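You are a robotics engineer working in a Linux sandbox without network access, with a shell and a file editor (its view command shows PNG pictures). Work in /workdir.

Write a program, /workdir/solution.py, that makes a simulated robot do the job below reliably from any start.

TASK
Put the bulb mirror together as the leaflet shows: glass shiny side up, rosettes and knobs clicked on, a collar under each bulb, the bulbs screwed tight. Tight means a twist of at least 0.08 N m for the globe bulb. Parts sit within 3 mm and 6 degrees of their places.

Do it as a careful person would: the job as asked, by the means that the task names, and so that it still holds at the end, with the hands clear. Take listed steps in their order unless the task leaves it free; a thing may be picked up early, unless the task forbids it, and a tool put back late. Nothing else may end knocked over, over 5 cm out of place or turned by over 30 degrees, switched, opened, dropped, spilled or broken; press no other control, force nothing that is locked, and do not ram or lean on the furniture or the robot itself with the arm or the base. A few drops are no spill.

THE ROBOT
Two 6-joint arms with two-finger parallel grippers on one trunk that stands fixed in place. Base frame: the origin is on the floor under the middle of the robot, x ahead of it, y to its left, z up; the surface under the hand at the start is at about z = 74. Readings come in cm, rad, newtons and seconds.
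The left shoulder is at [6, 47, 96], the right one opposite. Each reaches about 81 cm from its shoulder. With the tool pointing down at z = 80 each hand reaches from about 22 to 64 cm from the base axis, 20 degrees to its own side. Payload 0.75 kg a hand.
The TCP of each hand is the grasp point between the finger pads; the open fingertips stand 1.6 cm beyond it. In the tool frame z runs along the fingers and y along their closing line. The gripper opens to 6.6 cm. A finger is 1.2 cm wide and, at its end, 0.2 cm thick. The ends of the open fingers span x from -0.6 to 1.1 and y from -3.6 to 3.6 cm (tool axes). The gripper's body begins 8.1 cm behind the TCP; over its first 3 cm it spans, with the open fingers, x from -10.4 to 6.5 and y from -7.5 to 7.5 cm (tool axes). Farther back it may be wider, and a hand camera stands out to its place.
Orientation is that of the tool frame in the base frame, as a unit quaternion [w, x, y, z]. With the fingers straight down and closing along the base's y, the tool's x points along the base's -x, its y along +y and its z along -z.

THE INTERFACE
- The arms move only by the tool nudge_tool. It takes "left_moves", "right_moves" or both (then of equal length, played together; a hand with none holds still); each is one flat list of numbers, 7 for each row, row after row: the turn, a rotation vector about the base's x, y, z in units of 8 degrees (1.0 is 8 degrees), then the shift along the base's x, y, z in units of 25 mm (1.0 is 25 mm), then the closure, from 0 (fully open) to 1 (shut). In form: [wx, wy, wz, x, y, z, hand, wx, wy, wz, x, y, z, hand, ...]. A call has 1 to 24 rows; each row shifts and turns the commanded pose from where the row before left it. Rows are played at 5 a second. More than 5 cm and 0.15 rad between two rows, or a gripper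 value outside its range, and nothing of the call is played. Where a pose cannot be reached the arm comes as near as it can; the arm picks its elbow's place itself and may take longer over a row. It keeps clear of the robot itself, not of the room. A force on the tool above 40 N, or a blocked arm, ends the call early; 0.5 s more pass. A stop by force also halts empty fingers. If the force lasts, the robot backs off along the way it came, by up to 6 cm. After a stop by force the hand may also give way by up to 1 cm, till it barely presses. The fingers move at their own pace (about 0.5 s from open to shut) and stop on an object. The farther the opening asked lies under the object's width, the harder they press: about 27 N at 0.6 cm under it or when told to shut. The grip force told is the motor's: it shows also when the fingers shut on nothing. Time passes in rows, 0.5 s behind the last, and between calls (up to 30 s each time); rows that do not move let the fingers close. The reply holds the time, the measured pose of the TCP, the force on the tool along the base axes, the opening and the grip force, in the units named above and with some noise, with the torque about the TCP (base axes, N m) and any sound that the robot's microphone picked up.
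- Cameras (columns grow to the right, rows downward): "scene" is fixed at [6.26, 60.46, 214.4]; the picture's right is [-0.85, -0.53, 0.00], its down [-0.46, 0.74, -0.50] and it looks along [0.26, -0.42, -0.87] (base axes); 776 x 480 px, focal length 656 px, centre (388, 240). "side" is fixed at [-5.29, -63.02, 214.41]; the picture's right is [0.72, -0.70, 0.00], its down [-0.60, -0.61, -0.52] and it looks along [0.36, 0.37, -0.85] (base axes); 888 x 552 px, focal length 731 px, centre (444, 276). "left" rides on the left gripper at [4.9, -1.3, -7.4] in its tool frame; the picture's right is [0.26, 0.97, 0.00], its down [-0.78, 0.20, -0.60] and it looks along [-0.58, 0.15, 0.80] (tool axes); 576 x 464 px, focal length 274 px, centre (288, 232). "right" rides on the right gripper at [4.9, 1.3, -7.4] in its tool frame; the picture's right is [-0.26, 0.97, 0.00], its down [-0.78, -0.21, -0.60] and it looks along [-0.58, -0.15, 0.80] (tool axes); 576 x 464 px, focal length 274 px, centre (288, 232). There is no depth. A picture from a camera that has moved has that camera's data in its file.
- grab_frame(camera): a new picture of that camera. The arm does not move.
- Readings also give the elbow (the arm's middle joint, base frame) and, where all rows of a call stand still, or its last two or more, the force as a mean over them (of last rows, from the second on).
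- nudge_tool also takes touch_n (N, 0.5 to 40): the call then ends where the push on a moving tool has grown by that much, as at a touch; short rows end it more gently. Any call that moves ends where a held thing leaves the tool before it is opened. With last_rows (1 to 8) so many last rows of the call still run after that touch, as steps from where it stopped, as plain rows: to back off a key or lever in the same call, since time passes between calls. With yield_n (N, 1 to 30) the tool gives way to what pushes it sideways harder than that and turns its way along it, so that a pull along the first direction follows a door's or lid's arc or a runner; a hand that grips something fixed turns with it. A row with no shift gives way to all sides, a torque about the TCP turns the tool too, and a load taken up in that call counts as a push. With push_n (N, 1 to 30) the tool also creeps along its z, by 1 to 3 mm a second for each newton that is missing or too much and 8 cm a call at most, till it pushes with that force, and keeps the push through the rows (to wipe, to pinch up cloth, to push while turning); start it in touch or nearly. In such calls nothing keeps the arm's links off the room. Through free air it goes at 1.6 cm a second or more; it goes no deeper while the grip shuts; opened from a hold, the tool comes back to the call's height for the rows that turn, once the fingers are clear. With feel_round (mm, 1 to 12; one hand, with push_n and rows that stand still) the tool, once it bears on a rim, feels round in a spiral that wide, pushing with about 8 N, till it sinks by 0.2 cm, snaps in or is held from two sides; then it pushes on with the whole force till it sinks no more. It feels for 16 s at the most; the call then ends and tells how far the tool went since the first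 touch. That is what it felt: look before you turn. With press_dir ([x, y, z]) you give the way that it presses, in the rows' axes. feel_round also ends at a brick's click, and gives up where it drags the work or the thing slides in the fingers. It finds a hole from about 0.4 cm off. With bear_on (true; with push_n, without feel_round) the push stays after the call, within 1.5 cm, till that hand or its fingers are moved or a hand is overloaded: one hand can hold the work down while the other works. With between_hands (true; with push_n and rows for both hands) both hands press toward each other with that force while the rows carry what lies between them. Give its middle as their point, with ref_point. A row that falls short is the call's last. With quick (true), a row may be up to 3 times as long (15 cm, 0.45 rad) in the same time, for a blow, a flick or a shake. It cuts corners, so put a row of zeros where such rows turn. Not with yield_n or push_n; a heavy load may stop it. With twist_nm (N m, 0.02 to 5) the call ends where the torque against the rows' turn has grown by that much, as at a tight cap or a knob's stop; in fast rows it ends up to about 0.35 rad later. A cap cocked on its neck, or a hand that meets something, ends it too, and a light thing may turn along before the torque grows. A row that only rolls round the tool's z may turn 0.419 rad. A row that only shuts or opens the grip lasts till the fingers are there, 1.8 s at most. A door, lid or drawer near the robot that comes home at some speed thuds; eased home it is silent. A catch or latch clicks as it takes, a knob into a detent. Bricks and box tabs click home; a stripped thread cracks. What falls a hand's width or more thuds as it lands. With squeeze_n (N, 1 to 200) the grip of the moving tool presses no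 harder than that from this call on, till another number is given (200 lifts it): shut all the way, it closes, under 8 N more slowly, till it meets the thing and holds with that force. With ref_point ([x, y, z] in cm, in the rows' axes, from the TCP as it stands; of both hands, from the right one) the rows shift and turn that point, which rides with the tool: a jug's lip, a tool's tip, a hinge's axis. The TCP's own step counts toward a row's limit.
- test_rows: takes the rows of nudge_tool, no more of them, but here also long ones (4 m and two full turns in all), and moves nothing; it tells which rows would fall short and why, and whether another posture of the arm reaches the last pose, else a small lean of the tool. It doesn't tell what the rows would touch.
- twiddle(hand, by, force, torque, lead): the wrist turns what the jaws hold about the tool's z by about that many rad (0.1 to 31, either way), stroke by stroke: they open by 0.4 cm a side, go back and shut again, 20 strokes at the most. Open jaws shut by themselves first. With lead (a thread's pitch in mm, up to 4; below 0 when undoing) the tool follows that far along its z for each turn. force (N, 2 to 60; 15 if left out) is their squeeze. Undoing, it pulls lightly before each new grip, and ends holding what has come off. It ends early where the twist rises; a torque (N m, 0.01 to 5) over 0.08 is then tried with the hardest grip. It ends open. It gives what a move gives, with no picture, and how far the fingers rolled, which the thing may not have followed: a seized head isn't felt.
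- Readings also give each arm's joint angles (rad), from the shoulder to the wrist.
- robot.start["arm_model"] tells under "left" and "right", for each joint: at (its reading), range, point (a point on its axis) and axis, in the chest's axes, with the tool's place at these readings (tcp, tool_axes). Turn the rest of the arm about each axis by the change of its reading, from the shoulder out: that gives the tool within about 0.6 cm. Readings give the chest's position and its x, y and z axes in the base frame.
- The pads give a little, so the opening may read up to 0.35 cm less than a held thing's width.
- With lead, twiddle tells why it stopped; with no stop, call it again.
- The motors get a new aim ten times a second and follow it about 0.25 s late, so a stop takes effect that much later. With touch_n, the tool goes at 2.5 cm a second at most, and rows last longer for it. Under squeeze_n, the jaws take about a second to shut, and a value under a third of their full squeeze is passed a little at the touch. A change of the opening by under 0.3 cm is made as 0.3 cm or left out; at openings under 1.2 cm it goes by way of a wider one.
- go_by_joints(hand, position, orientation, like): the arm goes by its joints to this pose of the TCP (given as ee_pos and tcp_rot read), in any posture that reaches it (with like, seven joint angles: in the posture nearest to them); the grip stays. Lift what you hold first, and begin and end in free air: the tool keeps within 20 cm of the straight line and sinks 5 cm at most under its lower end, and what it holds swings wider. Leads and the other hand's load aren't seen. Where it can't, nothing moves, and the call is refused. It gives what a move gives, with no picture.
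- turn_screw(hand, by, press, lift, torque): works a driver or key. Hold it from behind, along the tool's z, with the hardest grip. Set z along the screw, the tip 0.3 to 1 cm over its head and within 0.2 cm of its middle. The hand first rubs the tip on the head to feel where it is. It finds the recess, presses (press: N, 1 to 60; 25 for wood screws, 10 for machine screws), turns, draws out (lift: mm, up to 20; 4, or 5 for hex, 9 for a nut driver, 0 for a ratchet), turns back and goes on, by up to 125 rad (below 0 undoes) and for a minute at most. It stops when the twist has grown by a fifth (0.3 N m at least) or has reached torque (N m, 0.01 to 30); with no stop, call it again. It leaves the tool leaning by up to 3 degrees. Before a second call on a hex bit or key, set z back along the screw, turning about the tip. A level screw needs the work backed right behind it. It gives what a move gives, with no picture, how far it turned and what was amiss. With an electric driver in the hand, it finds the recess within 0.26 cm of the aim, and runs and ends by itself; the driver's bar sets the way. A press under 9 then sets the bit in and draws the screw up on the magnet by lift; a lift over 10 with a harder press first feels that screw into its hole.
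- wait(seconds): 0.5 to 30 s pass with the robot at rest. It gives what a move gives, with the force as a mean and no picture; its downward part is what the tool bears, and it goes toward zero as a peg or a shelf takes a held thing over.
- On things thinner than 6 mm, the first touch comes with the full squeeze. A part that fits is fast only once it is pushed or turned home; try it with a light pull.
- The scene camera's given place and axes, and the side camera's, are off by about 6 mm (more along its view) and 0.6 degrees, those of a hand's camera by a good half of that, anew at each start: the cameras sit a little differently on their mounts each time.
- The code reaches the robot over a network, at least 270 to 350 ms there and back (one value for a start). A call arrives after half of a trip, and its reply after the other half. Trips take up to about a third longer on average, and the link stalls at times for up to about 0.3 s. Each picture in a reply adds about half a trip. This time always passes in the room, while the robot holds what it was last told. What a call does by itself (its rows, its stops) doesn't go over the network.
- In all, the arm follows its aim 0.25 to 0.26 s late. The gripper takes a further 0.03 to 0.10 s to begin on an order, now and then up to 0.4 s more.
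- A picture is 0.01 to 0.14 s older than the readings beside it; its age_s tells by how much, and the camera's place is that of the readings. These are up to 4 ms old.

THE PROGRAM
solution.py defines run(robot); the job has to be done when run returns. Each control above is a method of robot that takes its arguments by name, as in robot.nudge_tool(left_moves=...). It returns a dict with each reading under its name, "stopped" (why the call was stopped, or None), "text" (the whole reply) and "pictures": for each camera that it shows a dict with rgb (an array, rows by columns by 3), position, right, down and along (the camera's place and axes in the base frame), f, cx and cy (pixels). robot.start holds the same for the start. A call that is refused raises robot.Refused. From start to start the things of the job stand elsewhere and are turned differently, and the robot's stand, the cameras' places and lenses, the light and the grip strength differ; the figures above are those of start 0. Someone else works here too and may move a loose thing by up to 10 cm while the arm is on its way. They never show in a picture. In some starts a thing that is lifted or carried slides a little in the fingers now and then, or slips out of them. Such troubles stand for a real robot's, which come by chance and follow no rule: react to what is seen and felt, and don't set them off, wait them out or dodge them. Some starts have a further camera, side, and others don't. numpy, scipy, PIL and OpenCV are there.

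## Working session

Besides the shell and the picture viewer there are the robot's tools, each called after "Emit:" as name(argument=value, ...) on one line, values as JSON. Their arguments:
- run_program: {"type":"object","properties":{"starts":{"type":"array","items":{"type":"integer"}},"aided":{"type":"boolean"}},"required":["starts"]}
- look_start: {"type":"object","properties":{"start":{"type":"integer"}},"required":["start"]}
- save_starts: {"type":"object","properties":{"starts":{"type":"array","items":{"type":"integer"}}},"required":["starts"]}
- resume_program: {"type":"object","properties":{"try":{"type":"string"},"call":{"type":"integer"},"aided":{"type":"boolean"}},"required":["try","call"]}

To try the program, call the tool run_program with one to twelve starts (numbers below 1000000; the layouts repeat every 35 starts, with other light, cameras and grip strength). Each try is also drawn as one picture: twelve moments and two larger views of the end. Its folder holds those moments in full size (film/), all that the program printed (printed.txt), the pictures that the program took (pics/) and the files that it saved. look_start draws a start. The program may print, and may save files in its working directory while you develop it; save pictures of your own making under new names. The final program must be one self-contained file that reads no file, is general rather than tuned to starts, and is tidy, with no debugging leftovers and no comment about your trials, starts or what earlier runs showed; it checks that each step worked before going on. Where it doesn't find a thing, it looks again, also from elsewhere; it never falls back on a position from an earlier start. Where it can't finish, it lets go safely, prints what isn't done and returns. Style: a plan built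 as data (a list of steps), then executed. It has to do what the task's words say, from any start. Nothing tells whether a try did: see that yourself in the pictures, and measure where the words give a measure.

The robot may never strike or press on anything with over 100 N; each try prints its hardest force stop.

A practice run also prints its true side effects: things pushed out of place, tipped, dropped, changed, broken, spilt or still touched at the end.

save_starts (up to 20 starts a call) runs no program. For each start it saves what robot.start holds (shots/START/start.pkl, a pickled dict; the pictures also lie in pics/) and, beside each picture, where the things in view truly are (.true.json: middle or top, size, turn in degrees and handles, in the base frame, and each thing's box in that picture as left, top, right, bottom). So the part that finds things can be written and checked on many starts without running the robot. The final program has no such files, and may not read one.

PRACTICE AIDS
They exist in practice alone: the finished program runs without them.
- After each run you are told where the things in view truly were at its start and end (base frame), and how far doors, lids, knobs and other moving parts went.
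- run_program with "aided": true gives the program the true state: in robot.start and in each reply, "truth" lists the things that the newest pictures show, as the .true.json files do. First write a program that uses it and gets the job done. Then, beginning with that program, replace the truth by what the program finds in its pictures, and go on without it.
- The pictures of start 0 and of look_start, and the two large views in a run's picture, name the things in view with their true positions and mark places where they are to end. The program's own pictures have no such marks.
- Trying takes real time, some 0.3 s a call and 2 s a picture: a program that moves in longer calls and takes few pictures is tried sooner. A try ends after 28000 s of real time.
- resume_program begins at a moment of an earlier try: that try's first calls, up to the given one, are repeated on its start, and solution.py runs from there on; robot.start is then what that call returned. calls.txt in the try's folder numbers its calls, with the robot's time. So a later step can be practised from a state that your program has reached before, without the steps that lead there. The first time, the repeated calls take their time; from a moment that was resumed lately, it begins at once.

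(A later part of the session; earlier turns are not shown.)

```bash
cd /workdir/runs; for s in 213 108 232 239 240 234 256 221; do d=049_start$s; echo "== $d"; grep -n "hop\|ROLLED\|>>>\|search\|found\|closer" $d/detail.txt | cut -c1-260 | tail -22; done 2>&1 | head -200
```

```text
== 049_start213
101:  hop left [41.5 -6.  83.8] m1.00 lean 32 tw 0 open 5.7 -> goal cost 0.5 @369
111:>>> set the bulb at (-6.0, -14.8): no bulb is within reach
112:  search bulb ['[ 71.  -12.9  76.5] t71 a159 m0.88']
115:  hop right [ 71.  -12.9  76.5] t71 a159 m0.88 lean -40 tw 25 open 6.6 -> [ 75.7 -15.4  74.7] cost 10.4 roll a-171 @414
121:  ROLLED [ 70.7 -16.1  76.4] t71 a-171 m0.77 @427
122:  closer bulb [ 70.7 -16.1  76.4] t71 a-171 m0.77 -> [ 71.1 -15.2  76.5] t120 a27 m0.91
123:>>> set the bulb at (-6.0, -14.8): no bulb is within reach
126:  search bulb ['[ 70.4 -15.5  77.1] t71 a178 m0.93']
129:  hop right [ 70.4 -15.5  77.1] t71 a178 m0.93 lean 40 tw 0 open 5.2 -> goal cost 8.1 @461
131:  closer bulb [ 71.2 -15.3  76.7] t71 a177 m0.77 -> [ 71.1 -15.2  76.5] t117 a22 m0.93
132:>>> set the bulb at (-6.0, -14.8): no bulb is within reach
133:  search bulb ['[ 70.4 -15.6  77.2] t71 a178 m0.88']
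136:  hop right [ 70.4 -15.6  77.2] t71 a178 m0.88 lean 40 tw 0 open 5.2 -> goal cost 7.5 @495
138:  closer bulb [ 71.2 -15.3  76.7] t71 a178 m0.77 -> [ 71.  -15.2  76.6] t117 a22 m0.96
139:>>> set the bulb at (-6.0, -14.8): no bulb is within reach
140:  search bulb ['[ 70.4 -15.5  77. ] t71 a178 m0.92']
143:  hop right [ 70.4 -15.5  77. ] t71 a178 m0.92 lean 40 tw 0 open 5.2 -> goal cost 8.6 @529
145:  closer bulb [ 71.2 -15.3  76.7] t70 a178 m0.77 -> [ 71.1 -15.1  76.5] t60 a-136 m0.96
146:  hop right [ 71.1 -15.1  76.5] t60 a-136 m0.96 lean -24 tw -15 open 6.6 -> [ 36.  -29.   75.3] cost 13.6 @535
152:  closer bulb [ 41.  -29.1  77.1] t72 a0 m0.77 -> [ 40.9 -29.1  77.4] t69 a-42 m0.78
153:  hop right [ 40.9 -29.1  77.4] t69 a-42 m0.78 lean 40 tw 0 open 5.7 -> goal cost 0.7 @558
162:>>> left [] cpu 253
== 049_start108
29:  hop right [ 55.2 -16.3  80.3] m0.80 lean 32 tw 0 open 5.7 -> [41.9 -6.2 78.4] cost 3.7 @161
36:  hop left [41.8 -6.2 83.8] m1.00 lean 32 tw 0 open 5.7 -> goal cost 0.2 @183
46:  hop right [ 62.2 -16.5  80.3] m0.78 lean 32 tw 0 open 5.7 -> goal cost 0.2 @206
56:  hop right [ 50.4 -22.3  77.3] t71 a-140 m0.89 lean 48 tw 0 open 5.7 -> [41.6 -6.1 78.4] cost 4.9 @233
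63:  hop left [41.6 -6.1 83.8] m1.00 lean 32 tw 0 open 5.7 -> goal cost 0.4 @257
73:  hop right [ 43.1 -35.   76.4] t70 a-165 m0.84 lean 32 tw -10 open 5.7 -> goal cost 3.0 @281
83:  hop right [ 67.7 -34.2  76.4] t70 a48 m0.81 lean 72 tw 35 open 6.6 -> [ 39.8 -33.   75.3] cost 10.6 @306
89:  closer bulb [ 39.8 -27.7  77.2] t71 a90 m0.77 -> [ 39.7 -27.7  77.4] t71 a90 m0.85
90:  hop right [ 39.7 -27.7  77.4] t71 a90 m0.85 lean 40 tw 0 open 5.7 -> [41.6 -6.  78.4] cost 4.2 @328
97:  hop left [41.6 -6.  83.8] m1.00 lean 32 tw 0 open 5.7 -> goal cost 0.5 @350
107:>>> set the bulb at (-6.0, -14.8): no bulb is within reach
108:  search bulb ['[ 70.4 -13.1  76.9] t71 a159 m0.85']
111:  hop right [ 70.4 -13.1  76.9] t71 a159 m0.85 lean -40 tw 25 open 6.6 -> [ 75.2 -15.7  75.1] cost 6.9 roll a-171 @398
113:  ROLLED [ 71.1 -12.8  76.5] t71 a158 m0.77 @400
114:  closer bulb [ 71.1 -12.8  76.5] t71 a158 m0.77 -> [ 71.1 -12.8  76.4] t71 a158 m0.83
115:  hop right [ 71.1 -12.8  76.4] t71 a158 m0.83 lean -40 tw 25 open 6.6 -> [ 76.  -16.1  74.7] cost 11.0 roll a-142 @404
121:  ROLLED [ 72.1 -19.2  76.3] t71 a-142 m0.77 @419
122:  closer bulb [ 72.1 -19.2  76.3] t71 a-142 m0.77 -> [ 72.  -18.4  76.4] t71 a-155 m0.98
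123:  hop right [ 72.  -18.4  76.4] t71 a-155 m0.98 lean -24 tw -15 open 6.6 -> [ 35.8 -29.   75.3] cost 11.9 @423
129:  closer bulb [ 40.7 -29.   77.1] t71 a0 m0.77 -> [ 40.5 -28.9  77.4] t69 a0 m0.78
130:  hop right [ 40.5 -28.9  77.4] t69 a0 m0.78 lean 40 tw 0 open 5.7 -> goal cost 0.6 @446
139:>>> left [] cpu 180
== 049_start232
9:  closer bulb [ 66.6 -15.   76.4] t70 a83 m0.75 -> [ 66.5 -15.1  76.5] t71 a81 m0.78
10:  closer bulb [ 54.2 -15.2  80.3] m0.69 -> [ 54.2 -15.2  80.3] m0.79
15:  hop right [ 54.2 -21.8  80.3] m0.85 lean 32 tw 0 open 5.7 -> [41.5 -5.3 78.4] cost 3.8 @80
22:  hop left [41.5 -5.3 83.8] m1.00 lean 32 tw 0 open 5.7 -> goal cost 0.2 @101
32:  hop right [ 54.2 -15.2  80.3] m0.79 lean 32 tw 0 open 5.7 -> goal cost 0.4 @124
42:  hop right [ 50.3 -36.7  76.4] t70 a-149 m0.79 lean 32 tw -10 open 5.7 -> [41.2 -5.1 78.4] cost 5.0 @148
49:  hop left [41.1 -5.  83.8] m1.00 lean 32 tw 0 open 5.7 -> goal cost 0.4 @171
59:  hop right [ 69.9 -32.6  76.4] t71 a-166 m0.87 lean 40 tw 10 open 5.2 -> goal cost 5.5 @192
69:  hop right [ 73.1 -19.6  76.4] t71 a120 m0.79 lean -56 tw 45 open 6.6 -> [ 75.  -25.2  74.6] cost 8.6 roll a-180 @218
75:  ROLLED [ 69.9 -25.2  76.5] t71 a-180 m0.77 @232
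76:  closer bulb [ 69.9 -25.2  76.5] t71 a-180 m0.77 -> None
77:  hop right [ 66.5 -15.1  76.5] t71 a81 m0.78 lean 96 tw 25 open 6.6 -> [ 54.2 -25.   75.3] cost 12.8 @236
83:  closer bulb [ 49.1 -25.   77.2] t71 a180 m0.77 -> [ 49.6 -24.8  77.4] t71 a-179 m0.85
84:  hop right [ 49.6 -24.8  77.4] t71 a-179 m0.85 lean 48 tw 0 open 5.7 -> [41.1 -5.1 78.4] cost 4.8 @258
91:  hop left [41.  -5.  83.8] m1.00 lean 32 tw 0 open 5.7 -> goal cost 0.5 @280
101:>>> set the bulb at (-6.0, -14.8): no bulb is within reach
102:  search bulb ['[ 73.8 -21.3  76.4] t71 a128 m0.82']
105:  hop right [ 73.8 -21.3  76.4] t71 a128 m0.82 lean -40 tw 35 open 6.6 -> [ 76.5 -26.3  74.6] cost 6.0 roll a173 @329
111:  ROLLED [ 71.3 -25.7  76.4] t71 a173 m0.77 @343
112:  closer bulb [ 71.3 -25.7  76.4] t71 a173 m0.77 -> [ 71.5 -25.3  76.5] t71 a148 m0.89
113:  hop right [ 71.5 -25.3  76.5] t71 a148 m0.89 lean 40 tw -10 open 5.7 -> goal cost 3.3 @347
122:>>> left [] cpu 122
== 049_start239
17:  closer bulb [ 59.6 -22.   80.3] m0.68 -> [ 59.5 -22.   80.3] m0.78
18:  closer bulb [ 66.5 -15.4  80.3] m0.67 -> None
19:  closer bulb [ 59.5 -15.4  80.3] m0.66 -> [ 59.4 -15.4  80.3] m0.78
20:  search bulb ['[ 67.2 -34.7  76.4] t71 a-176 m0.86', '[ 76.3 -27.9  76.4] t71 a108 m0.83', '[ 59.5 -28.6  80.3] m0.82', '[ 59.5 -22.   80.3] m0.78', '[ 59.4 -15.4  80.3] m0.78']
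25:  hop right [ 59.5 -28.6  80.3] m0.82 lean 32 tw 0 open 5.7 -> [44.1 -5.9 78.4] cost 3.7 @184
32:  hop left [44.1 -5.8 83.8] m1.00 lean 32 tw 0 open 5.7 -> goal cost 0.1 @205
42:  hop right [ 59.5 -22.   80.3] m0.78 lean 32 tw 0 open 5.7 -> goal cost 0.6 @228
52:  hop right [ 59.4 -15.4  80.3] m0.78 lean 32 tw 0 open 5.7 -> [43.8 -5.6 78.4] cost 3.7 @252
59:  hop left [43.8 -5.6 83.8] m1.00 lean 32 tw 0 open 5.7 -> goal cost 0.3 @274
69:  hop right [ 67.2 -34.7  76.4] t71 a-176 m0.86 lean 8 tw 35 open 6.6 -> [ 46.5 -23.8  75.3] cost 10.2 @300
75:  closer bulb [ 46.7 -28.9  77.2] t71 a-90 m0.77 -> [ 46.6 -28.8  77.4] t71 a-90 m0.84
76:  hop right [ 46.6 -28.8  77.4] t71 a-90 m0.84 lean 32 tw 0 open 5.7 -> goal cost 0.5 @324
86:  hop right [ 76.3 -27.9  76.4] t71 a108 m0.83 lean 56 tw -35 open 6.6 -> [ 77.1 -33.5  74.6] cost 13.6 roll a153 @345
92:  ROLLED [ 72.5 -31.   76.6] t71 a153 m0.77 @359
93:  closer bulb [ 72.5 -31.   76.6] t71 a153 m0.77 -> [ 74.5 -30.1  76.6] t71 a134 m0.84
94:  hop right [ 74.5 -30.1  76.6] t71 a134 m0.84 lean 48 tw -10 open 5.2 -> [43.4 -5.3 78.4] cost 9.7 @363
101:  hop left [43.5 -5.3 83.8] m1.00 lean 32 tw 0 open 5.7 -> goal cost 0.4 @388
111:>>> set the bulb at (-6.0, -14.8): no bulb is within reach
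112:  closer bulb [ 66.6 -15.2  80.3] m0.67 -> [ 66.4 -15.2  80.3] m0.78
113:  search bulb ['[ 66.4 -15.2  80.3] m0.78']
116:  hop right [ 66.4 -15.2  80.3] m0.78 lean 40 tw 0 open 5.7 -> goal cost 0.7 @439
125:>>> left [] cpu 137
== 049_start240
15:  closer bulb [ 49.8 -21.2  80.3] m0.69 -> [ 49.7 -21.2  80.3] m0.94
16:  closer bulb [ 49.7 -27.8  80.3] m0.63 -> [ 49.7 -27.8  80.3] m0.88
17:  closer bulb [ 63.8 -15.8  76.3] t112 a-171 m0.51 -> None
18:  search bulb ['[ 67.3 -37.2  76.4] t71 a-116 m0.81', '[ 55.9 -43.1  76.4] t70 a-128 m0.79', '[ 63.8 -24.7  76.4] t70 a-86 m0.78', '[ 49.7 -21.2  80.3] m0.94', '[ 49.7 -27.8  80.3] m0.88']
23:  hop right [ 49.7 -21.2  80.3] m0.94 lean 32 tw 0 open 5.7 -> [ 39.2 -10.1  78.4] cost 4.0 @162
30:  hop left [ 39.3 -10.1  83.8] m1.00 lean 32 tw 0 open 5.7 -> goal cost 0.3 @184
40:  hop right [ 49.7 -27.8  80.3] m0.88 lean 32 tw 0 open 5.7 -> goal cost 0.5 @205
50:  hop right [ 63.8 -24.7  76.4] t70 a-86 m0.78 lean 32 tw 20 open 5.7 -> [39.  -9.9 78.4] cost 6.2 @229
57:  hop left [ 39.  -10.   83.8] m1.00 lean 32 tw 0 open 5.7 -> goal cost 0.4 @253
67:  hop right [ 67.3 -37.2  76.4] t71 a-116 m0.81 lean 72 tw 0 open 5.7 -> [ 33.6 -35.5  75.3] cost 4.9 @277
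71:  closer bulb [ 38.2 -32.9  77.2] t71 a30 m0.77 -> [ 38.  -32.9  77.4] t69 a31 m0.78
72:  hop right [ 38.  -32.9  77.4] t69 a31 m0.78 lean 40 tw 0 open 5.7 -> goal cost 0.6 @297
82:  hop right [ 55.9 -43.1  76.4] t70 a-128 m0.79 lean -88 tw 35 open 6.6 -> [ 35.  -36.9  75.3] cost 10.1 @320
88:  closer bulb [ 37.7 -32.4  77.2] t71 a60 m0.77 -> [ 37.6 -32.3  77.4] t70 a61 m0.78
89:  hop right [ 37.6 -32.3  77.4] t70 a61 m0.78 lean 56 tw 0 open 5.7 -> goal cost 3.5 @342
99:>>> set the bulb at (-6.0, -14.8): no bulb is within reach
100:  closer bulb [ 63.4 -16.2  76.8] t122 a-176 m0.52 -> [ 63.8 -15.8  76.3] t71 a144 m0.78
101:  search bulb ['[ 63.8 -15.8  76.3] t71 a144 m0.78']
104:  hop right [ 63.8 -15.8  76.3] t71 a144 m0.78 lean -64 tw 35 open 6.6 -> [ 35.  -36.9  75.3] cost 16.3 @397
110:  closer bulb [ 37.5 -32.5  77.1] t71 a59 m0.77 -> [ 37.3 -32.5  77.4] t70 a60 m0.80
111:  hop right [ 37.3 -32.5  77.4] t70 a60 m0.80 lean 40 tw 0 open 5.7 -> goal cost 0.7 @418
120:>>> left [] cpu 147
== 049_start234
15:  closer bulb [ 63.6 -26.1  76.6] t68 a77 m0.76 -> [ 63.7 -26.1  76.5] t70 a76 m0.78
16:  closer bulb [ 49.8 -21.3  80.3] m0.69 -> [ 49.7 -21.4  80.3] m0.82
17:  closer bulb [ 59.6 -15.6  76.3] t71 a8 m0.65 -> [ 59.5 -15.7  76.6] t67 a9 m0.78
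18:  closer bulb [ 63.6 -26.1  76.6] t67 a77 m0.74 -> [ 63.7 -26.1  76.5] t69 a77 m0.78
19:  closer bulb [ 49.8 -21.3  80.3] m0.71 -> [ 49.7 -21.4  80.3] m0.83
20:  closer bulb [ 59.6 -15.6  76.3] t71 a8 m0.66 -> [ 59.5 -15.7  76.6] t66 a9 m0.78
21:  search bulb ['[ 50.3 -43.4  76.4] t71 a179 m0.82', '[ 44.3 -30.2  77.2] t71 a-108 m0.78', '[ 63.7 -26.1  76.5] t69 a77 m0.78', '[ 49.7 -21.4  80.3] m0.83', '[ 59.5 -15.7  76.6] t66 a9 m0.78']
26:  hop right [ 49.7 -21.4  80.3] m0.83 lean 32 tw 0 open 5.7 -> [ 38.1 -10.5  78.4] cost 4.0 @173
33:  hop left [ 38.2 -10.5  83.8] m1.00 lean 32 tw 0 open 5.7 -> goal cost 0.3 @194
43:  hop right [ 44.3 -30.2  77.2] t71 a-108 m0.78 lean 40 tw 0 open 5.2 -> goal cost 3.8 @218
53:  hop right [ 50.3 -43.4  76.4] t71 a179 m0.82 lean 48 tw 20 open 5.7 -> [ 37.8 -10.4  78.4] cost 8.3 @241
60:  hop left [ 37.9 -10.3  83.8] m1.00 lean 32 tw 0 open 5.7 -> goal cost 0.4 @265
70:  hop right [ 63.7 -26.1  76.5] t69 a77 m0.78 lean -72 tw 0 open 5.7 -> [ 30.8 -34.5  75.3] cost 5.6 @290
74:  closer bulb [ 36.  -34.4  77.1] t71 a-0 m0.77 -> [ 35.8 -34.3  77.6] t72 a-2 m0.78
75:  hop right [ 35.8 -34.3  77.6] t72 a-2 m0.78 lean 40 tw 0 open 5.7 -> goal cost 0.6 @312
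85:  hop right [ 59.5 -15.7  76.6] t66 a9 m0.78 lean -72 tw -35 open 6.6 -> [ 30.8 -34.5  75.3] cost 10.4 @332
91:  closer bulb [ 36.2 -34.4  77.5] t70 a0 m0.77 -> [ 35.6 -34.3  77.6] t70 a2 m0.78
92:  hop right [ 35.6 -34.3  77.6] t70 a2 m0.78 lean 48 tw 0 open 5.7 -> goal cost 1.7 @355
102:>>> set the bulb at (-6.0, -14.8): no bulb is within reach
103:  search bulb ['[ 68.9 -27.8  76.7] t71 a-180 m0.88']
106:  hop right [ 68.9 -27.8  76.7] t71 a-180 m0.88 lean 40 tw 0 open 5.7 -> goal cost 1.3 @402
115:>>> left [] cpu 121
== 049_start256
33:  hop right [ 58.8 -21.5  80.3] m0.78 lean 32 tw 0 open 5.7 -> goal cost 0.5 @141
43:  hop right [ 59.1 -28.1  80.3] m0.84 lean 32 tw 0 open 5.7 -> [ 46.3 -10.8  78.4] cost 4.6 @165
50:  hop left [ 46.3 -10.8  83.8] m1.00 lean 40 tw 0 open 5.7 -> goal cost 1.1 @187
60:  hop right [ 63.4 -30.6  77.3] t92 a129 m0.78 lean 56 tw 20 open 5.7 -> goal cost 4.7 @208
70:  hop right [ 76.2 -31.1  76.3] t71 a136 m0.84 lean -40 tw 25 open 6.6 -> [ 79.6 -35.3  74.6] cost 11.8 roll a166 @232
76:  ROLLED [ 74.6 -33.9  76.4] t71 a166 m0.77 @247
77:  closer bulb [ 74.6 -33.9  76.4] t71 a166 m0.77 -> [ 74.8 -33.5  76.4] t63 a-175 m0.93
78:  hop right [ 74.8 -33.5  76.4] t63 a-175 m0.93 lean 32 tw 10 open 5.2 -> [ 46.  -10.6  78.4] cost 13.3 @251
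79:   m0.43>>> set the bulb at (-6.0, 14.8): the bulb is no longer where it was
80:  closer bulb [ 74.9 -21.7  76.4] t76 a-17 m0.73 -> None
81:  closer bulb [ 74.9 -21.7  76.4] t75 a-17 m0.74 -> None
82:  closer bulb [ 74.9 -21.7  76.4] t59 a-29 m0.63 -> None
83:  search bulb ['[ 74.8 -33.5  76.4] t71 a149 m0.81']
86:  hop right [ 74.8 -33.5  76.4] t71 a149 m0.81 lean 48 tw -10 open 5.2 -> [ 46.  -10.6  78.4] cost 9.4 @329
93:  hop left [ 46.  -10.6  83.8] m1.00 lean 40 tw 0 open 5.7 -> goal cost 1.0 @350
103:>>> set the bulb at (-6.0, -14.8): no bulb is within reach
104:  closer bulb [ 75.  -21.7  76.3] t77 a-17 m0.65 -> [ 75.  -21.7  76.4] t63 a-26 m0.78
105:  search bulb ['[ 75.  -21.7  76.4] t63 a-26 m0.78']
108:  hop right [ 75.  -21.7  76.4] t63 a-26 m0.78 lean 96 tw -15 open 6.6 -> [ 51.3 -22.5  75.3] cost 18.0 @399
114:  closer bulb [ 55.8 -25.1  77.2] t71 a-30 m0.77 -> [ 55.4 -25.   77.5] t72 a-28 m0.78
115:  hop right [ 55.4 -25.   77.5] t72 a-28 m0.78 lean 48 tw 0 open 5.7 -> goal cost 0.9 @420
124:>>> left [] cpu 134
== 049_start221
20:  closer bulb [ 75.  -21.6  76.3] t74 a-20 m0.60 -> [ 74.8 -21.7  76.4] t66 a-23 m0.78
21:  closer bulb [ 59.4 -34.6  80.3] m0.76 -> [ 59.3 -34.6  80.3] m0.89
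22:  closer bulb [ 74.9 -21.6  76.4] t67 a-20 m0.69 -> [ 74.8 -21.7  76.4] t66 a-23 m0.78
23:  closer bulb [ 63.4 -30.5  77.2] t92 a130 m0.68 -> [ 63.3 -30.5  77.4] t92 a129 m0.78
24:  closer bulb [ 58.9 -21.4  80.3] m0.67 -> [ 58.8 -21.4  80.3] m0.78
25:  closer bulb [ 59.1 -28.   80.3] m0.66 -> [ 59.1 -28.   80.3] m0.82
26:  search bulb ['[ 76.1 -31.   76.4] t71 a136 m0.84', '[ 59.3 -34.6  80.3] m0.89', '[ 74.8 -21.7  76.4] t66 a-23 m0.78', '[ 63.3 -30.5  77.4] t92 a129 m0.78', '[ 58.8 -21.4  80.3] m0.78', '[ 59.1 -28.   80.3] m0.82']
31:  hop right [ 59.3 -34.6  80.3] m0.89 lean 32 tw 0 open 5.7 -> [ 46.9 -11.1  78.4] cost 4.6 @204
38:  hop left [ 47.  -11.   83.8] m1.00 lean 48 tw 0 open 5.7 -> goal cost 1.0 @226
48:  hop right [ 58.8 -21.4  80.3] m0.78 lean 32 tw 0 open 5.7 -> goal cost 0.6 @249
58:  hop right [ 59.1 -28.   80.3] m0.82 lean 32 tw 0 open 5.7 -> [ 46.8 -11.   78.4] cost 4.7 @271
65:  hop left [ 46.8 -10.9  83.8] m1.00 lean 48 tw 0 open 5.7 -> goal cost 1.2 @295
75:  hop right [ 63.3 -30.5  77.4] t92 a129 m0.78 lean 56 tw 20 open 5.7 -> goal cost 4.6 @320
85:  hop right [ 76.1 -31.   76.4] t71 a136 m0.84 lean -40 tw 35 open 6.6 -> [ 79.5 -35.2  74.7] cost 11.3 roll a166 @343
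91:  ROLLED [ 74.5 -33.8  76.5] t71 a166 m0.77 @356
92:  closer bulb [ 74.5 -33.8  76.5] t71 a166 m0.77 -> [ 74.6 -33.8  76.5] t71 a157 m0.89
93:  hop right [ 74.6 -33.8  76.5] t71 a157 m0.89 lean 40 tw -10 open 5.7 -> [ 46.8 -10.9  78.4] cost 8.4 @360
100:  hop left [ 46.8 -10.9  83.8] m1.00 lean 48 tw 0 open 5.7 -> goal cost 1.3 @386
110:  hop right [ 74.8 -21.7  76.4] t66 a-23 m0.78 lean 104 tw -5 open 6.6 -> [ 51.6 -22.8  75.3] cost 20.8 @411
116:  closer bulb [ 56.  -25.3  76.9] t71 a-30 m0.77 -> [ 55.6 -25.2  77.5] t69 a-31 m0.78
117:  hop right [ 55.6 -25.2  77.5] t69 a-31 m0.78 lean 48 tw 0 open 5.7 -> goal cost 0.8 @433
126:>>> left [] cpu 114
```

```bash
cd /workdir/dev; cat src/c_vision2.py
```

```text
# ---------------------------------------------------------------- finding parts

PART_CONTRAST = 18


def roundness(views, kind, centres):
    """How much the pictures look like a part of this kind at each of these centres, from 0 to 1."""
    angles = np.linspace(0, 2 * np.pi, 12, endpoint=False)
    total, weight = np.zeros(len(centres)), np.full(len(centres), .4)
    for view in views:
        pixels, depth = view.project(centres)
        seen = view.usable(pixels) & (depth > 5) & (depth < 45)
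        if not seen.any():
            continue
        offset = (pixels[seen] - view.centre) / view.f
        slant = np.sqrt(1 + (offset ** 2).sum(1))[:, None, None]
        around = np.column_stack([np.cos(angles), np.sin(angles)])[None]
        spokes = (around + offset[:, None] * (around * offset[:, None]).sum(2, keepdims=True) / (1 + slant)) \
            * (kind.ball * view.f / depth[seen])[:, None, None]
        inner, outer = (pixels[seen, None] + spokes * share for share in (.72, 1.3))
        usable = view.usable(inner) & view.usable(outer)
        fall = view.sample(view.shades[kind.shade], inner) - view.sample(view.shades[kind.shade], outer)
        total[seen] += (np.clip(fall / 70, -.5, 1) * usable).mean(1)
        weight[seen] += usable.mean(1)
    return total / weight


def near_rim(view, part):
    """The stretch of a part's top rim that runs across it in the picture: places, pixels and normals."""
    points = part.pose(part.kind.rim)
    pixels = view.project(points)[0]
    along = np.roll(pixels, -1, 0) - np.roll(pixels, 1, 0)
    normals = np.column_stack([along[:, 1], -along[:, 0]]) / (np.linalg.norm(along, axis=1, keepdims=True) + 1e-6)
    feet = part.pose(part.kind.rim * (1, 1, 0))
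    facing = ((feet - part.pose.p) * (view.pose.p - feet)).sum(1) > 0
    keep = facing & (abs(((view.project(feet)[0] - pixels) * normals).sum(1)) > 2.5) & view.usable(pixels)
    return points[keep], pixels[keep], normals[keep]


def part_edges(view, part, slide, reach, by_shade):
    """Points on a part's outline and rim, their normals, how far off their edges lie, and how strong those are.

    With by_shade only edges at which the part's shade ends count; without, any change of colour does at close reach.
    """
    span = max(1.5, reach * view.f / view.project(part.centre)[1])
    points, pixels, normals = outline(view, view.pose, part.solids)
    if not len(points):
        return points, normals, *np.zeros((3, 0))
    pixels = pixels + normals * slide[2] + slide[:2]
    image = view.shades["white"] if part.kind.shade == "white" else view.rich
    offsets, strength = find_edges(view, image, pixels, normals, span, cap=90)
    if reach < .2:
        offsets += find_edges(view, view.colour, pixels + normals * offsets[:, None], normals, 1)[0]
    if reach < .4 and not by_shade:
        offsets, strength = np.where(strength > PART_CONTRAST, (offsets, strength),
                                     find_edges(view, view.colour, pixels, normals, span))
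    found = [(points, normals, np.ones(len(points)), offsets, strength)]
    if reach < .4 and len(part.kind.rim):
        points, pixels, normals = near_rim(view, part)
        if len(points):
            found.append((points, normals, np.zeros(len(points)),
                          *find_edges(view, view.colour, pixels + slide[:2], normals, span)))
    return [np.concatenate(column) for column in zip(*found)]


def fit_part(views, guess, shift=.6, tilt=.3, reaches=(.55, .3, .2, .12, .08), spread=None, wobble=.1, by_shade=True):
    """Fits a part to the pictures, each of which may be off by about wobble. Reaches are in cm."""
    views = [view for view in views if in_sight(view, guess.centre)]
    start = Pose(guess.centre, guess.pose.R)
    scales = [view.f / view.project(guess.centre)[1] for view in views]
    slides = [spread for scale in scales for spread in (wobble * scale, wobble * scale, .4)]
    covariance = np.diag(np.array([shift] * 3 + [tilt] * 3 + slides) ** 2)
    if spread is not None:
        covariance[:6, :6] = spread

    def part_after(step):
        pose = start.moved(step[:6])
        return part_at(guess.kind, pose.p, pose.R[:, 2])

    def edges(step, reach):
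        part, found = part_after(step), [(np.zeros((0, len(step))), np.zeros(0), np.zeros(0), np.zeros(0))]
        for i, view in enumerate(views):
            points, normals, outer, offsets, strength = part_edges(view, part, step[6 + 3 * i:9 + 3 * i], reach, by_shade)
            rates, own = pixel_rates(view, view.pose, points, normals), np.zeros((len(points), 3 * len(views)))
            own[:, 3 * i:3 * i + 3] = np.column_stack([normals, outer])
            telling = np.where((points - part.centre) @ part.axis < -.8 * GLOBE_R, 2.5, 1)
            found.append((np.hstack([rates, np.cross(points - part.centre, rates), own]), offsets, strength, telling))
        return [np.concatenate(column) for column in zip(*found)]

    fit = fit_pose(edges, covariance, reaches, contrast=PART_CONTRAST, pixels_per_reach=np.mean(scales or [1]))
    part = part_after(fit.step)
    part.match = fit.share * min(1, fit.count / 25) * (min(1, filling(views, part) / .6) if by_shade else 1)
    return part


def in_sight(view, point):
    pixel, depth = view.project(point)
    return 3 < depth < 50 and np.all(pixel > 0) and np.all(pixel < (view.width, view.height))


def filling(views, part):
    """The share of the part's inside that has its shade in the pictures."""
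    points, values = part.pose(ring(.8 * part.kind.radius, part.kind.middle[2] * (1 if part.kind in (BULB, GLOBE) else 1.7))), []
    for view in views:
        pixels = view.project(points)[0]
        values += list(view.sample(view.shades[part.kind.shade], pixels)[view.usable(pixels)])
    return float(np.mean(ramp(np.array(values), 60, 130))) if values else 0.0


def bulb_axes(views, centre):
    """The likeliest axes of a lying bulb whose globe is here."""
    tilts = [t for t in np.arange(55, 116, 10) * DEG if centre[2] - GLOBE_Z * np.cos(t) > TABLE_Z - .3]
    azimuths = np.arange(0, 360, 8) * DEG
    axes = np.array([[level(a) * np.sin(t) + UP * np.cos(t) for a in azimuths] for t in tilts or [np.pi / 2]])
    necks = centre - axes[:, :, None] * np.array([2.6, 3.0, 3.4, 4.0, 4.6])[:, None]
    score = np.zeros(axes.shape[:2])
    for view in (view for view in views if in_sight(view, centre)):
        rays = necks - view.pose.p
        beside = np.cross(rays, axes[:, :, None])
        beside *= np.array([2.2, 1.9, 1.6, 1.3, 1.3])[:, None] / np.linalg.norm(beside, axis=-1, keepdims=True)
        clear = np.linalg.norm(np.cross(rays, centre - view.pose.p), axis=-1) / np.linalg.norm(rays, axis=-1) > GLOBE_R
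        middle, *sides = (view.project(points.reshape(-1, 5, 3))[0] for points in (necks, necks + beside, necks - beside))
        shade = view.shades["white"]
        inside = view.sample(shade, middle)
        fall = np.minimum(inside - sum(view.sample(shade, side) for side in sides) / 2 - 20, inside - (140, 140, 130, 105, 95))
        score += (np.clip(fall / 50, -1, 1) * view.usable(middle) * clear.reshape(-1, 5)).sum(1).reshape(score.shape)
    best = score.max(0)
    peaks = [i for i in np.argsort(-best) if best[i] >= best[np.arange(i - 3, i + 4) % len(best)].max()]
    return [axes[score[:, i].argmax(), i] for i in peaks[:3] if best[i] >= best.max() - 3]


def neck_evidence(view, centre, axes):
    """How well a near picture shows a bulb's neck along each of these axes: its thread's grooves and its sides."""
    side = np.cross(centre - view.pose.p, axes)
    side /= np.linalg.norm(side, axis=1, keepdims=True) + 1e-9
    front = np.cross(side, axes)

    def colours(heights, radii, azimuths):
        heights, radii, azimuths = (np.reshape(a, (-1, 1)) for a in np.broadcast_arrays(heights, radii, azimuths))
        points = centre + (heights - GLOBE_Z) * axes[:, None] \
            + radii * (np.cos(azimuths) * front[:, None] + np.sin(azimuths) * side[:, None])
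        rays, to_globe, pixels = points - view.pose.p, centre - view.pose.p, view.project(points)[0]
        lengths = np.linalg.norm(rays, axis=-1)
        covered = (rays @ to_globe / lengths > np.sqrt(to_globe @ to_globe - GLOBE_R ** 2)) & (lengths > norm(to_globe) - 1)
        return view.sample(view.colour, pixels), view.usable(pixels) & ~covered

    evidence, across = np.zeros(len(axes)), np.array([-45, -22, 0, 22, 45]) * DEG
    for height, half, weight in ((2.06, .22, 3), *((.85 + .277 * k, .14, .5) for k in range(4))):
        (dark, seen), (lower, _), (upper, _) = (colours(height + step, .68, across) for step in (0, -half, half))
        depth = 1 - dark.sum(2) / (np.minimum(lower.sum(2), upper.sum(2)) + 1)
        evidence += weight * ((np.tanh(np.maximum(depth, -.1) / .3) - .1) * seen).mean(1)
    heights, radii = np.array([(.8, .68), (1.1, .68), (1.4, .68), (1.7, .68), (2.5, .89), (2.9, 1.1), (3.3, 1.31)]).T
    (inner, seen), (outer, _) = (colours(heights, radii + step, [[-90 * DEG], [90 * DEG]]) for step in (-.07, .07))
    return evidence + 2.5 * ((np.tanh(np.linalg.norm(inner - outer, axis=2) / 70) - .25) * seen).mean(1)


def resting_heights(frame, points):
    """For these places, the height of what a part would lie on, and that of an upright bulb's globe."""
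    local = frame.inverse()(points)[..., :2]
    on_frame, on_glass = np.all(abs(local) < PLATE_HALF, -1), np.all(abs(local - (GLASS_U, 0)) < GLASS_HALF + 1, -1)
    floor = np.select([on_glass, on_frame], [WALL_Z, PLATE_Z], MAT_Z - .15)
    return floor, np.where(on_frame, BULB_SLOTS[0].home, MAT_Z) + GLOBE_Z


def settle_on(views, kind, centre, frame):
    """The best fit of a part near this centre."""
    if kind is not BULB:
        fits = [fit_part(views, part_at(kind, centre), tilt=.02 if kind is STAND else .25)]
        if kind is not STAND and .3 < fits[0].match < .95:
            fits += [fit_part(views, part_at(kind, fits[0].centre, UP + level(azimuth * DEG) * .45), tilt=.25)
                     for azimuth in range(0, 360, 90)]
        return max(fits, key=lambda part: part.match - .06 * (part is not fits[0]))
    globe = fit_part(views, part_at(GLOBE, centre), shift=1.0, tilt=.01, reaches=(.6, .3))
    upright = globe.centre[2] > resting_heights(frame, globe.centre)[1] - 1.4
    return max((fit_part(views, part_at(kind, globe.centre, axis), shift=.3, tilt=.02 if upright else .2)
                for axis in ([UP] if upright else bulb_axes(views, globe.centre))), key=lambda part: part.match)


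def find_parts(views, kind, frame, low, high, most=8):
    """The parts of a kind that the pictures show between two corners on the table, best match first."""
    cell = .4
    xs, ys = np.arange(low[0], high[0], cell), np.arange(low[1], high[1], cell)
    grid = np.stack(np.meshgrid(xs, ys, indexing="ij"), -1) @ np.eye(2, 3)
    floor, upright = resting_heights(frame, grid)
    peaks = []
    for heights in (floor + GLOBE_R, upright) if kind is BULB else (floor + kind.middle[2],):
        centres = grid + UP * heights[..., None]
        votes = np.vstack([roundness(views, kind, rows.reshape(-1, 3)).reshape(rows.shape[:2])
                           for rows in np.array_split(centres, len(centres) // 60 + 1)]).astype(np.float32)
        tops = (votes >= cv2.dilate(votes, np.ones((7, 7)))) & (votes > .22)
        peaks += zip(votes[tops], centres[tops])
    parts = []
    for _, centre in sorted(peaks, key=lambda peak: -peak[0])[:2 * most + 2]:
        if all(norm(centre - part.centre) > kind.radius for part in parts if part.match > .6):
            parts.append(settle_on(views, kind, centre, frame))
    return distinct([part for part in parts if part.match > .3])


def distinct(parts):
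    """Of parts that would overlap, keeps the one that matches best."""
    kept = []
    for part in sorted(parts, key=lambda part: -part.match):
        if all(norm(part.centre - other.centre) > .7 * (part.kind.radius + other.kind.radius) for other in kept):
            kept.append(part)
    return kept


def glass_edges(view, pose):
    """Points along the edges of the glass that face the camera, with their pixels and normals; pose is at its middle."""
    along = np.arange(-GLASS_HALF + .6, GLASS_HALF - .5, .45)
    camera, points, ways = pose.inverse()(view.pose.p), [], []
    for quarter, face in itertools.product(range(4), (1, -1)):
        out, way = level(quarter * np.pi / 2), level((quarter + 1) * np.pi / 2)
        if camera @ out > GLASS_HALF + 2 or camera[2] * face > 0:
            points.append(out * GLASS_HALF + UP * face * GLASS_THICK / 2 + way * along[:, None])
            ways.append(np.tile(way, (len(along), 1)))
    points, ways = pose(np.vstack(points)), np.vstack(ways) @ pose.R.T
    (pixels, depth), ahead = view.project(points), view.project(points + .1 * ways)[0]
    normals = (ahead - pixels)[:, ::-1] * (1, -1) / (np.linalg.norm(ahead - pixels, axis=1, keepdims=True) + 1e-9)
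    keep = view.usable(pixels) & (depth > 5)
    return points[keep], pixels[keep], normals[keep]


def fit_glass(views, guesses, spread, reaches=(6, 4, 2.5, 1.5, 1.5)):
    """The pose of the glass's middle that best fits the pictures, and the share of its edges found there."""
    def fitted(guess):
        def edges(step, reach):
            pose, found = guess.moved(step), [(np.zeros((0, 6)), np.zeros(0), np.zeros(0))]
            for view in views:
                points, pixels, normals = glass_edges(view, pose)
                if len(points):
                    rates = pixel_rates(view, view.pose, points, normals)
                    found.append((np.hstack([rates, np.cross(points - pose.p, rates)]),
                                  *find_edges(view, view.colour, pixels, normals, reach)))
            return [np.concatenate(column) for column in zip(*found)]
        fit = fit_pose(edges, np.diag(np.array(spread) ** 2), reaches, contrast=14)
        return guess.moved(fit.step), fit.share * min(1, fit.count / 80)
    return max(map(fitted, guesses), key=lambda result: result[1])


def find_glass(views, low, high, z):
    """Poses at which a level glass with its top at this height would best fit the edges in the pictures."""
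    cell = .2
    xs, ys = np.arange(low[0], high[0], cell), np.arange(low[1], high[1], cell)
    total, weight = np.zeros((2, len(xs), len(ys)), np.float32), np.full((len(xs), len(ys)), .7, np.float32)
    for view in views:
        top, seen = view.from_above(view.colour, z, xs, ys)
        for axis in (0, 1):
            total[axis] += np.clip(np.linalg.norm(np.gradient(top, axis=axis), axis=2) / 15, 0, 1) * seen
        weight += seen
    slopes = [cv2.GaussianBlur(part / weight, (0, 0), .8) for part in total]
    grid = np.stack(np.meshgrid(*[np.arange(-13.6, 13.7, cell)] * 2, indexing="ij"), -1)
    found = []
    for turn in np.arange(-45, 45, 1.5) * DEG:
        local = abs(grid @ rot_z(turn)[:2, :2])
        sides = [np.exp(-((local[..., i] - GLASS_HALF) / .25) ** 2) * (local[..., 1 - i] < GLASS_HALF) for i in (0, 1)]
        scores = sum(cv2.matchTemplate(slope, side.astype(np.float32), cv2.TM_CCORR) for slope, side in zip(slopes, sides))
        i, j = np.unravel_index(scores.argmax(), scores.shape)
        found.append((scores[i, j], Pose((xs[i] + 13.6, ys[j] + 13.6, z - GLASS_THICK / 2), rot_z(turn))))
    return [pose for _, pose in sorted(found, key=lambda entry: -entry[0])[:3]]
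```

```bash
cd /workdir/dev; cat src/e_table.py | sed -n 1,200p; sed -n '/def recover/,$p' src/i_glass.py
```

```text
# ---------------------------------------------------------------- the table and what is on it

CELL = .25
XS, YS = np.arange(10, 100, CELL), np.arange(-85, 85, CELL)
GRID = np.stack([*np.meshgrid(XS, YS, indexing="ij"), np.zeros((len(XS), len(YS)))], -1)
GAPS = np.array([0, .25, .5, .75, 1.0, 1.5, 2.25], np.float32)
TRUNK_X, BIN_Z, LEAFLET_Z = 13.5, 83.0, 103.0
GLASS_BOX = box(*[(-GLASS_HALF, GLASS_HALF)] * 2, (-GLASS_THICK / 2, GLASS_THICK / 2))
GLASS_HOME = Pose((GLASS_U, 0, SEAT_Z + GLASS_THICK / 2))
FRAME_SOLIDS = [box(*[(-half, half) for half in PLATE_HALF], (TABLE_Z, PLATE_Z)), *SOCKET_SOLIDS, *sum(SEAT_SOLIDS, []),
                *(ring(.35, 79.6, at) for at in PINS), *(ring(.35, 78.3, at) for at in SHAFTS)]


def cells(points):
    return (points[..., :2] - (XS[0], YS[0])) / CELL


def stamp(heights, solid):
    """Raises a map of heights to the top of a convex solid."""
    at = cells(solid)[:, ::-1]
    low, high = np.maximum(np.floor(at.min(0)), 0).astype(int), np.maximum(at.max(0) + 2, 0).astype(int)
    patch = heights[low[1]:high[1], low[0]:high[0]]
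    if patch.size:
        canvas, levels = np.zeros(patch.shape, np.float32), np.round(solid[:, 2] / .2)
        for layer in np.unique(levels):
            hull = cv2.convexHull((at[levels >= layer] - low).astype(np.float32))
            cv2.fillConvexPoly(canvas, (hull * 8).round().astype(np.int32), float(solid[levels == layer, 2].max()), shift=3)
        np.maximum(patch, canvas, out=patch)


class Ground:
    """A map of heights that tells how much room there is round points."""

    def __init__(self, floor, solids):
        self.heights = floor.copy()
        for solid in solids:
            stamp(self.heights, solid)
        self.layers = np.stack([cv2.dilate(self.heights, disc(gap / CELL)) for gap in GAPS], -1)

    def around(self, points):
        """The greatest height within each of the gaps of these points."""
        at = np.clip(cells(points).round().astype(int), 0, np.array(self.heights.shape) - 1)
        return self.layers[at[..., 0], at[..., 1]]

    def room(self, points, weight=1.0):
        """The gap to the nearest thing, with gaps below the points multiplied by weight."""
        return np.minimum(GAPS, (points[..., 2:] - self.around(points)) * weight).max(-1)


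def votes(views, shade, limit, z, blur):
    """For each cell, the share of the pictures in which it has a shade, and the number that show it."""
    total, weight = np.zeros((2, len(XS), len(YS)), np.float32)
    for view in views:
        top, seen = view.from_above(view.shades[shade], z, XS, YS)
        total, weight = total + (top > limit) * seen, weight + seen
    total, weight = (cv2.GaussianBlur(image, (0, 0), blur / CELL) for image in (total, weight))
    return total / (weight + .02), weight


def find_mat(grey):
    """The corners of a mat, from a map that is 1 where the table is covered and -1 where it is bare."""
    reach, best = np.arange(-20, 20.1, CELL), (-np.inf, None)
    grid = np.stack(np.meshgrid(reach, reach, indexing="ij"), -1)
    for turn in np.arange(-20, 20.5) * DEG:
        pattern = ramp((abs(grid @ rot_z(turn)[:2, :2]) - MAT_HALF).max(-1), CELL / 2, -CELL / 2)
        scores = cv2.matchTemplate(grey.astype(np.float32), pattern.astype(np.float32), cv2.TM_CCORR)
        i, j = np.unravel_index(scores.argmax(), scores.shape)
        best = max(best, (scores[i, j], Pose((XS[i] - reach[0], YS[j] - reach[0], 0), rot_z(turn))), key=lambda entry: entry[0])
    return best[1](box(*[(-half, half) for half in MAT_HALF], (MAT_Z,)))


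def map_floor(views, frame, covers):
    """The heights of what stays put: the table, the mats, the bins, the leaflet and the robot's trunk."""
    views = [view.without(covers + [frame(solid) for solid in FRAME_SOLIDS]) for view in views]
    floor = np.full(GRID.shape[:2], TABLE_Z, np.float32)
    u, v = np.moveaxis(frame.inverse()(GRID)[..., :2], -1, 0)
    share, count = votes(views, "wood", 80, MAT_Z, .2)
    grey = (1 - 2 * share) * np.minimum(count, 1) * (abs(u) < 22)
    for side in (1, -1):
        stamp(floor, find_mat(np.where((side * v > PLATE_HALF[1]) & (side * v < 50), grey, -.2)))
    share, count = votes(views, "wood", 80, TABLE_Z + 1, .2)
    taken = (share < .25) & (count > 1.5) & (floor < MAT_Z - .1) & (u < 34) & (abs(v) < 64) \
        & ((u > 17.5) | (abs(v) > 45) & (u > -6))
    count, labels = cv2.connectedComponents(cv2.morphologyEx(taken.astype(np.uint8), cv2.MORPH_OPEN, disc(3)))
    for patch in (labels == label for label in range(1, count)):
        inside = cv2.dilate(patch.astype(np.uint8), disc(2))
        if patch.sum() * CELL ** 2 < 40:
            continue
        if abs(v[patch]).min() < 10:
            behind = u - np.polyval(np.polyfit(*front_edge(u[patch], v[patch]), 1), v)
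            top = np.maximum.accumulate(inside, 0) * np.clip(TABLE_Z + 4 * (behind + 1), TABLE_Z, LEAFLET_Z)
        else:
            outward = slice(None, None, 1 if v[patch].mean() > 0 else -1)
            top = np.maximum.accumulate(inside[:, outward], 1)[:, outward] * BIN_Z
        floor = np.maximum(floor, top).astype(np.float32)
    floor[XS < TRUNK_X] = 110
    return floor


def front_edge(u, v):
    """Places across a patch, and where it begins at each."""
    strips = np.linspace(-11, 11, 9)
    return strips, [u[abs(v - strip) < 2].min(initial=40) for strip in strips]


class Table:
    """What is known of the things: those lying about in the base frame, those on the mirror by their slots.

    placed gives the height of the part in each slot; fast holds the slots whose parts have clicked or are tight;
    strokes lists for each bulb's slot how far it was turned and with what twist.
    """

    def __init__(self, eyes):
        self.eyes = eyes
        self.floor = np.full(GRID.shape[:2], BIN_Z, np.float32)
        self.loose = []
        self.placed = {}
        self.fast = set()
        self.strokes = {slot: [] for slot in BULB_SLOTS}
        self.loose_glass = self.rack = None
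        self.glass_seated = False

    @property
    def glass(self):
        return self.eyes.frame @ GLASS_HOME if self.glass_seated else self.loose_glass

    def glass_solids(self):
        return [] if self.glass is None else [self.glass(GLASS_BOX)]

    def has_glass_on_frame(self):
        return self.glass is not None and norm(self.glass.p - self.eyes.frame(GLASS_HOME.p)) < 6

    def missing(self, kind):
        return [slot for slot in ALL_SLOTS if slot.kind is kind and slot not in self.placed]

    def vacate(self, slot):
        del self.placed[slot]
        self.strokes[slot] = []

    def make_fast(self, slot):
        self.placed[slot] = TIGHT_Z if slot.kind is BULB else slot.home
        self.fast.add(slot)

    def mounted(self):
        """The parts on the mirror."""
        return [Part(slot.kind, Pose(self.eyes.frame((*slot.at, z)))) for slot, z in self.placed.items()]

    def solids(self, without=None):
        """Everything but the frame itself, less a part and whatever is at its place."""
        parts = [part for part in self.loose + self.mounted()
                 if without is None or part.kind is not without.kind or norm(part.centre - without.centre) > 1.5]
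        return [solid for part in parts for solid in part.solids] + self.glass_solids()

    def at_rest(self, part):
        """A part that is seen nearly upright, set square onto what it stands on."""
        if angle_between(part.axis, UP) > 7 * DEG:
            return part
        heights = self.floor.copy()
        for solid in [self.eyes.frame(FRAME_SOLIDS[0])] + self.glass_solids():
            stamp(heights, solid)
        at = np.clip(cells(part.pose(ring(.3, 0, count=8))).round().astype(int), 0, np.array(heights.shape) - 1)
        floor = heights[at[:, 0], at[:, 1]].max()
        z = floor if abs(floor - part.pose.p[2]) < .7 else part.pose.p[2]
        return Part(part.kind, Pose((*part.centre[:2], z)), part.match)

    def assume_floor(self):
        """Until the table has been mapped, takes everything on it to be as high as it could be."""
        u, v = np.moveaxis(self.eyes.frame.inverse()(GRID)[..., :2], -1, 0)
        tall = (GRID[..., 0] < TRUNK_X) | (u > 19) & (abs(v) < 24)
        self.floor = np.where(tall, LEAFLET_Z, BIN_Z).astype(np.float32)

    def landmarks(self, view, held):
        """The frame's white and golden marks, each with the picture less what covers them."""
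        frame, mounted = self.eyes.frame, dict(zip(self.placed, self.mounted()))
        white, holes, tops = sum(SEAT_SOLIDS, []), [], []
        for socket, hole, collar, bulb in zip(SOCKET_SOLIDS, SOCKET_HOLES, COLLAR_SLOTS, BULB_SLOTS):
            if bulb in self.fast:
                white = white + Part(BULB, Pose((*bulb.at, TIGHT_Z))).solids[:2]
            elif bulb not in self.placed:
                white = white + [ring(SOCKET_R, SOCKET_Z, bulb.at) if collar in self.placed else socket]
                holes.append(hole)
                tops.append(frame(ring(SOCKET_R, SOCKET_Z, bulb.at)))

        def solids_in(slots):
            return [solid for slot in slots if slot in mounted for solid in mounted[slot].solids]

        unsure = solids_in(slot for slot in mounted if slot.kind is not COLLAR and slot not in self.fast)
        view = view.without([solid for part in self.loose + held for solid in part.solids] + self.glass_solids() + unsure, 4)
        whites = view.without(solids_in(ROSETTE_SLOTS + KNOB_SLOTS), 4)
        whites.hidden |= view.mask(solids_in(COLLAR_SLOTS), 3) & ~view.mask(tops, 2)
        faces = [lathe(ROSETTE_PROFILE[1:]) + (*slot.at, slot.home) for slot in ROSETTE_SLOTS if slot in self.fast] \
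            + [COLLAR.rim + (*slot.at, slot.home) for slot in COLLAR_SLOTS if slot in self.placed]
        return [Marks(whites, "white", white, holes), Marks(view.without(solids_in(BULB_SLOTS), 4), "brass", faces, play=.07)]

    def ground(self, without=None):
        rails = [] if self.rack is None else [self.rack(rail) for rail in RACK_RAILS]
        return Ground(self.floor, [self.eyes.frame(solid) for solid in FRAME_SOLIDS] + rails + self.solids(without))
    def recover(self, slot):
        """After a trouble: frees the hands, then looks again for the frame and for what has been lost."""
        put_aside = self.free_hands()
        if self.first_place is None:
            return
        self.follow_frame()
        if slot and slot not in self.table.placed and not put_aside:
            self.search(slot.kind)

    def stand_clear(self):
        self.free_hands()
        for arm in self.arms:
            self.park(arm)

    def free_hands(self):
        """A glass that is still held is first lowered onto what is under it."""
        arm = self.left
        if self.table.rack is not None and self.table.glass is None and arm.closure == 1 and .1 < arm.width < 1.5:
            arm.grip(0, 7)
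            arm.move(arm.pose.shifted(UP * (WALL_Z + 1.5 - arm.pose(TIP)[2])), speed=3, loaded=True)
        return super().free_hands()

    def locate_glass(self):
        """Sees just where the glass lies, and looks for it on its rack and on the frame if it has gone."""
        table, views = self.table, self.look_round(LEFT_LOOKS[2:4])
        pose, share = fit_glass(views, [table.glass], (.3, .3, .05, .003, .003, .02)) if table.glass else (None, 0)
        table.loose_glass = pose if share > .5 else None
        if table.glass is None:
            self.spot_glass(views + self.look_round(LEFT_LOOKS[:2] + RIM_LOOKS[:3]))
        if table.glass is None:
            views, middle = self.look_round(FRAME_LOOKS), self.eyes.frame(GLASS_HOME.p)[:2]
            pose, share = fit_glass(views, find_glass(views, middle - 19, middle + 19, WALL_Z + .3), (.4, .4, .4, .03, .03, .03))
            table.loose_glass = pose if share > .5 else None
        if table.glass is None:
            raise Trouble("the glass is not to be seen")

    def lay_glass(self):
        arm, table = self.left, self.table
        self.locate_glass()
        if table.has_glass_on_frame():
            return
        plan = plan_glass(arm, table)
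        if plan is None:
            raise Trouble("the glass is out of reach")
        swung, roll, over_rack, over_frame = plan
        arm.grip(GLASS_OPENING, 200)
        self.go(arm, over_rack)
        if abs(arm.joints - over_rack).max() > .3:
            arm.jump(over_rack)
        pose, share = fit_glass([self.look(arm)], [table.glass], (.2, .2, .03, .002, .002, .01))
        if share < .35:
            raise Trouble("the glass is not where it was")
        self.raise_glass(arm, raising_poses(table.glass, swung, roll))
        arm.sweep(over_frame, speed=12)
        self.lower_glass(arm, swung, roll)

    def raise_glass(self, arm, poses):
        arm.move(poses[1], speed=8)
        arm.move(poses[2], speed=3)
        arm.closure = 1
        arm.move(poses[3], speed=1, squeeze_n=12)
        arm.grip(0, 12)
        arm.move(*poses[4:-1], speed=5, loaded=True)
        arm.grip(0, 200)
        if not .1 < arm.width < .9:
            raise Trouble("the fingers did not catch the glass")
        arm.move(poses[-1], speed=5)
        self.table.loose_glass = None

    def lower_glass(self, arm, swung, roll):
        """Half way down, the opening of the fingers tells how deep the glass sits in them."""
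        frame = self.eyes.frame
        above, *poses = lowering_poses(frame, swung, roll)
        arm.move(above, poses[0].shifted(UP * 1.6), speed=4)
        arm.aim(TIP, poses[0](TIP) + UP * 1.2, within=.12)
        arm.move(poses[0], speed=2, loaded=True)
        arm.grip(0, 7)
        arm.move(*poses[1:3], speed=4)
        arm.move(*poses[3:7], speed=4)
        bites = np.array([.3, 2.0])
        bite = np.interp(arm.width + .03, wedge_opening(bites, swung, LOWERING_TILTS[6]), bites)
        above, *poses = lowering_poses(frame, swung, roll, bite)
        arm.move(*poses[7:-1], speed=4, loaded=True)
        arm.closure = 1 - GLASS_OPENING / OPENING
        arm.move(poses[-1], speed=1.5, squeeze_n=200, loaded=True)
        self.table.loose_glass = frame @ GLASS_HOME
        self.eyes.doubt_frame(.15)
        low = arm.pose.shifted(UP * (PLATE_Z + .2 - arm.pose(finger_points(arm.width))[:, 2].min()))
        arm.move(low, speed=2)
        arm.move(low.shifted(-frame.R[:, 0] * 2.0), speed=2)
        arm.move(arm.pose.shifted(UP * 2.5 + frame.R[:, 0] * .2), arm.pose.shifted(UP * 12 + frame.R[:, 0] * 2), speed=10)
        self.park(arm)

    def seat_glass(self):
        """Looks whether the glass lies down between its walls, and pushes in any edge that does not."""
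        for _ in range(5):
            views = self.look_round(FRAME_LOOKS)
            home = self.eyes.frame @ GLASS_HOME
            guesses = [home.shifted((x, y, z)) for x, y, z in ((0, 0, 0), (.4, 0, .2), (-.4, 0, .2), (0, .4, .2), (0, -.4, .2))]
            self.table.loose_glass, share = fit_glass(views, guesses + [self.table.glass], (.4, .4, .25, .02, .02, .03))
            if share < .45:
                self.table.loose_glass = None
                raise Trouble("the glass is not on the frame")
            corners = (home.inverse() @ self.table.glass)(np.array(CORNERS) @ np.eye(2, 3) * GLASS_HALF)
            if corners[:, 2].max() < .2 and abs(corners[:, :2]).max() < GLASS_HALF + .3:
                self.table.glass_seated = True
                return
            corner, axis = np.unravel_index(abs(corners[:, :2]).argmax(), (4, 2))
            outward = np.eye(3)[axis] * CORNERS[corner][axis]
            beside = np.eye(3)[1 - axis] * corners[corner, 1 - axis] * .45
            self.push_edge(home(outward * GLASS_HALF + beside), home.R @ outward, abs(corners[corner, axis]) - GLASS_HALF)
        raise Trouble("the glass does not settle into its seats")

    def push_edge(self, edge, outward, excess):
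        """With the shut fingers, pushes the edge of the glass in to where it belongs."""
        poses = pose_with(TIP, edge * (1, 1, 0) + UP * (PLATE_Z + .7), DOWNWARD)
        points = poses(finger_points(0))
        reach = np.where(points[..., 2] < WALL_Z + .7, (edge - points) @ outward, -np.inf).max(1)
        ends = poses.shifted((reach - .2)[:, None] * outward)
        starts = ends.shifted(outward * (excess + 1.0))
        arm, best = self.easiest(starts, 0, 3 * reach)
        arm.closure = 1
        self.go(arm, arm.solve(starts[best].shifted(UP * 4)))
        arm.move(starts[best], speed=4)
        arm.move(ends[best], speed=1.5, loaded=True)
        arm.aim(TIP, ends[best](TIP), within=.12, tries=1)
        self.eyes.doubt_frame(.1)
        arm.move(starts[best], starts[best].shifted(UP * 4), speed=5)
        arm.grip(OPENING)
```

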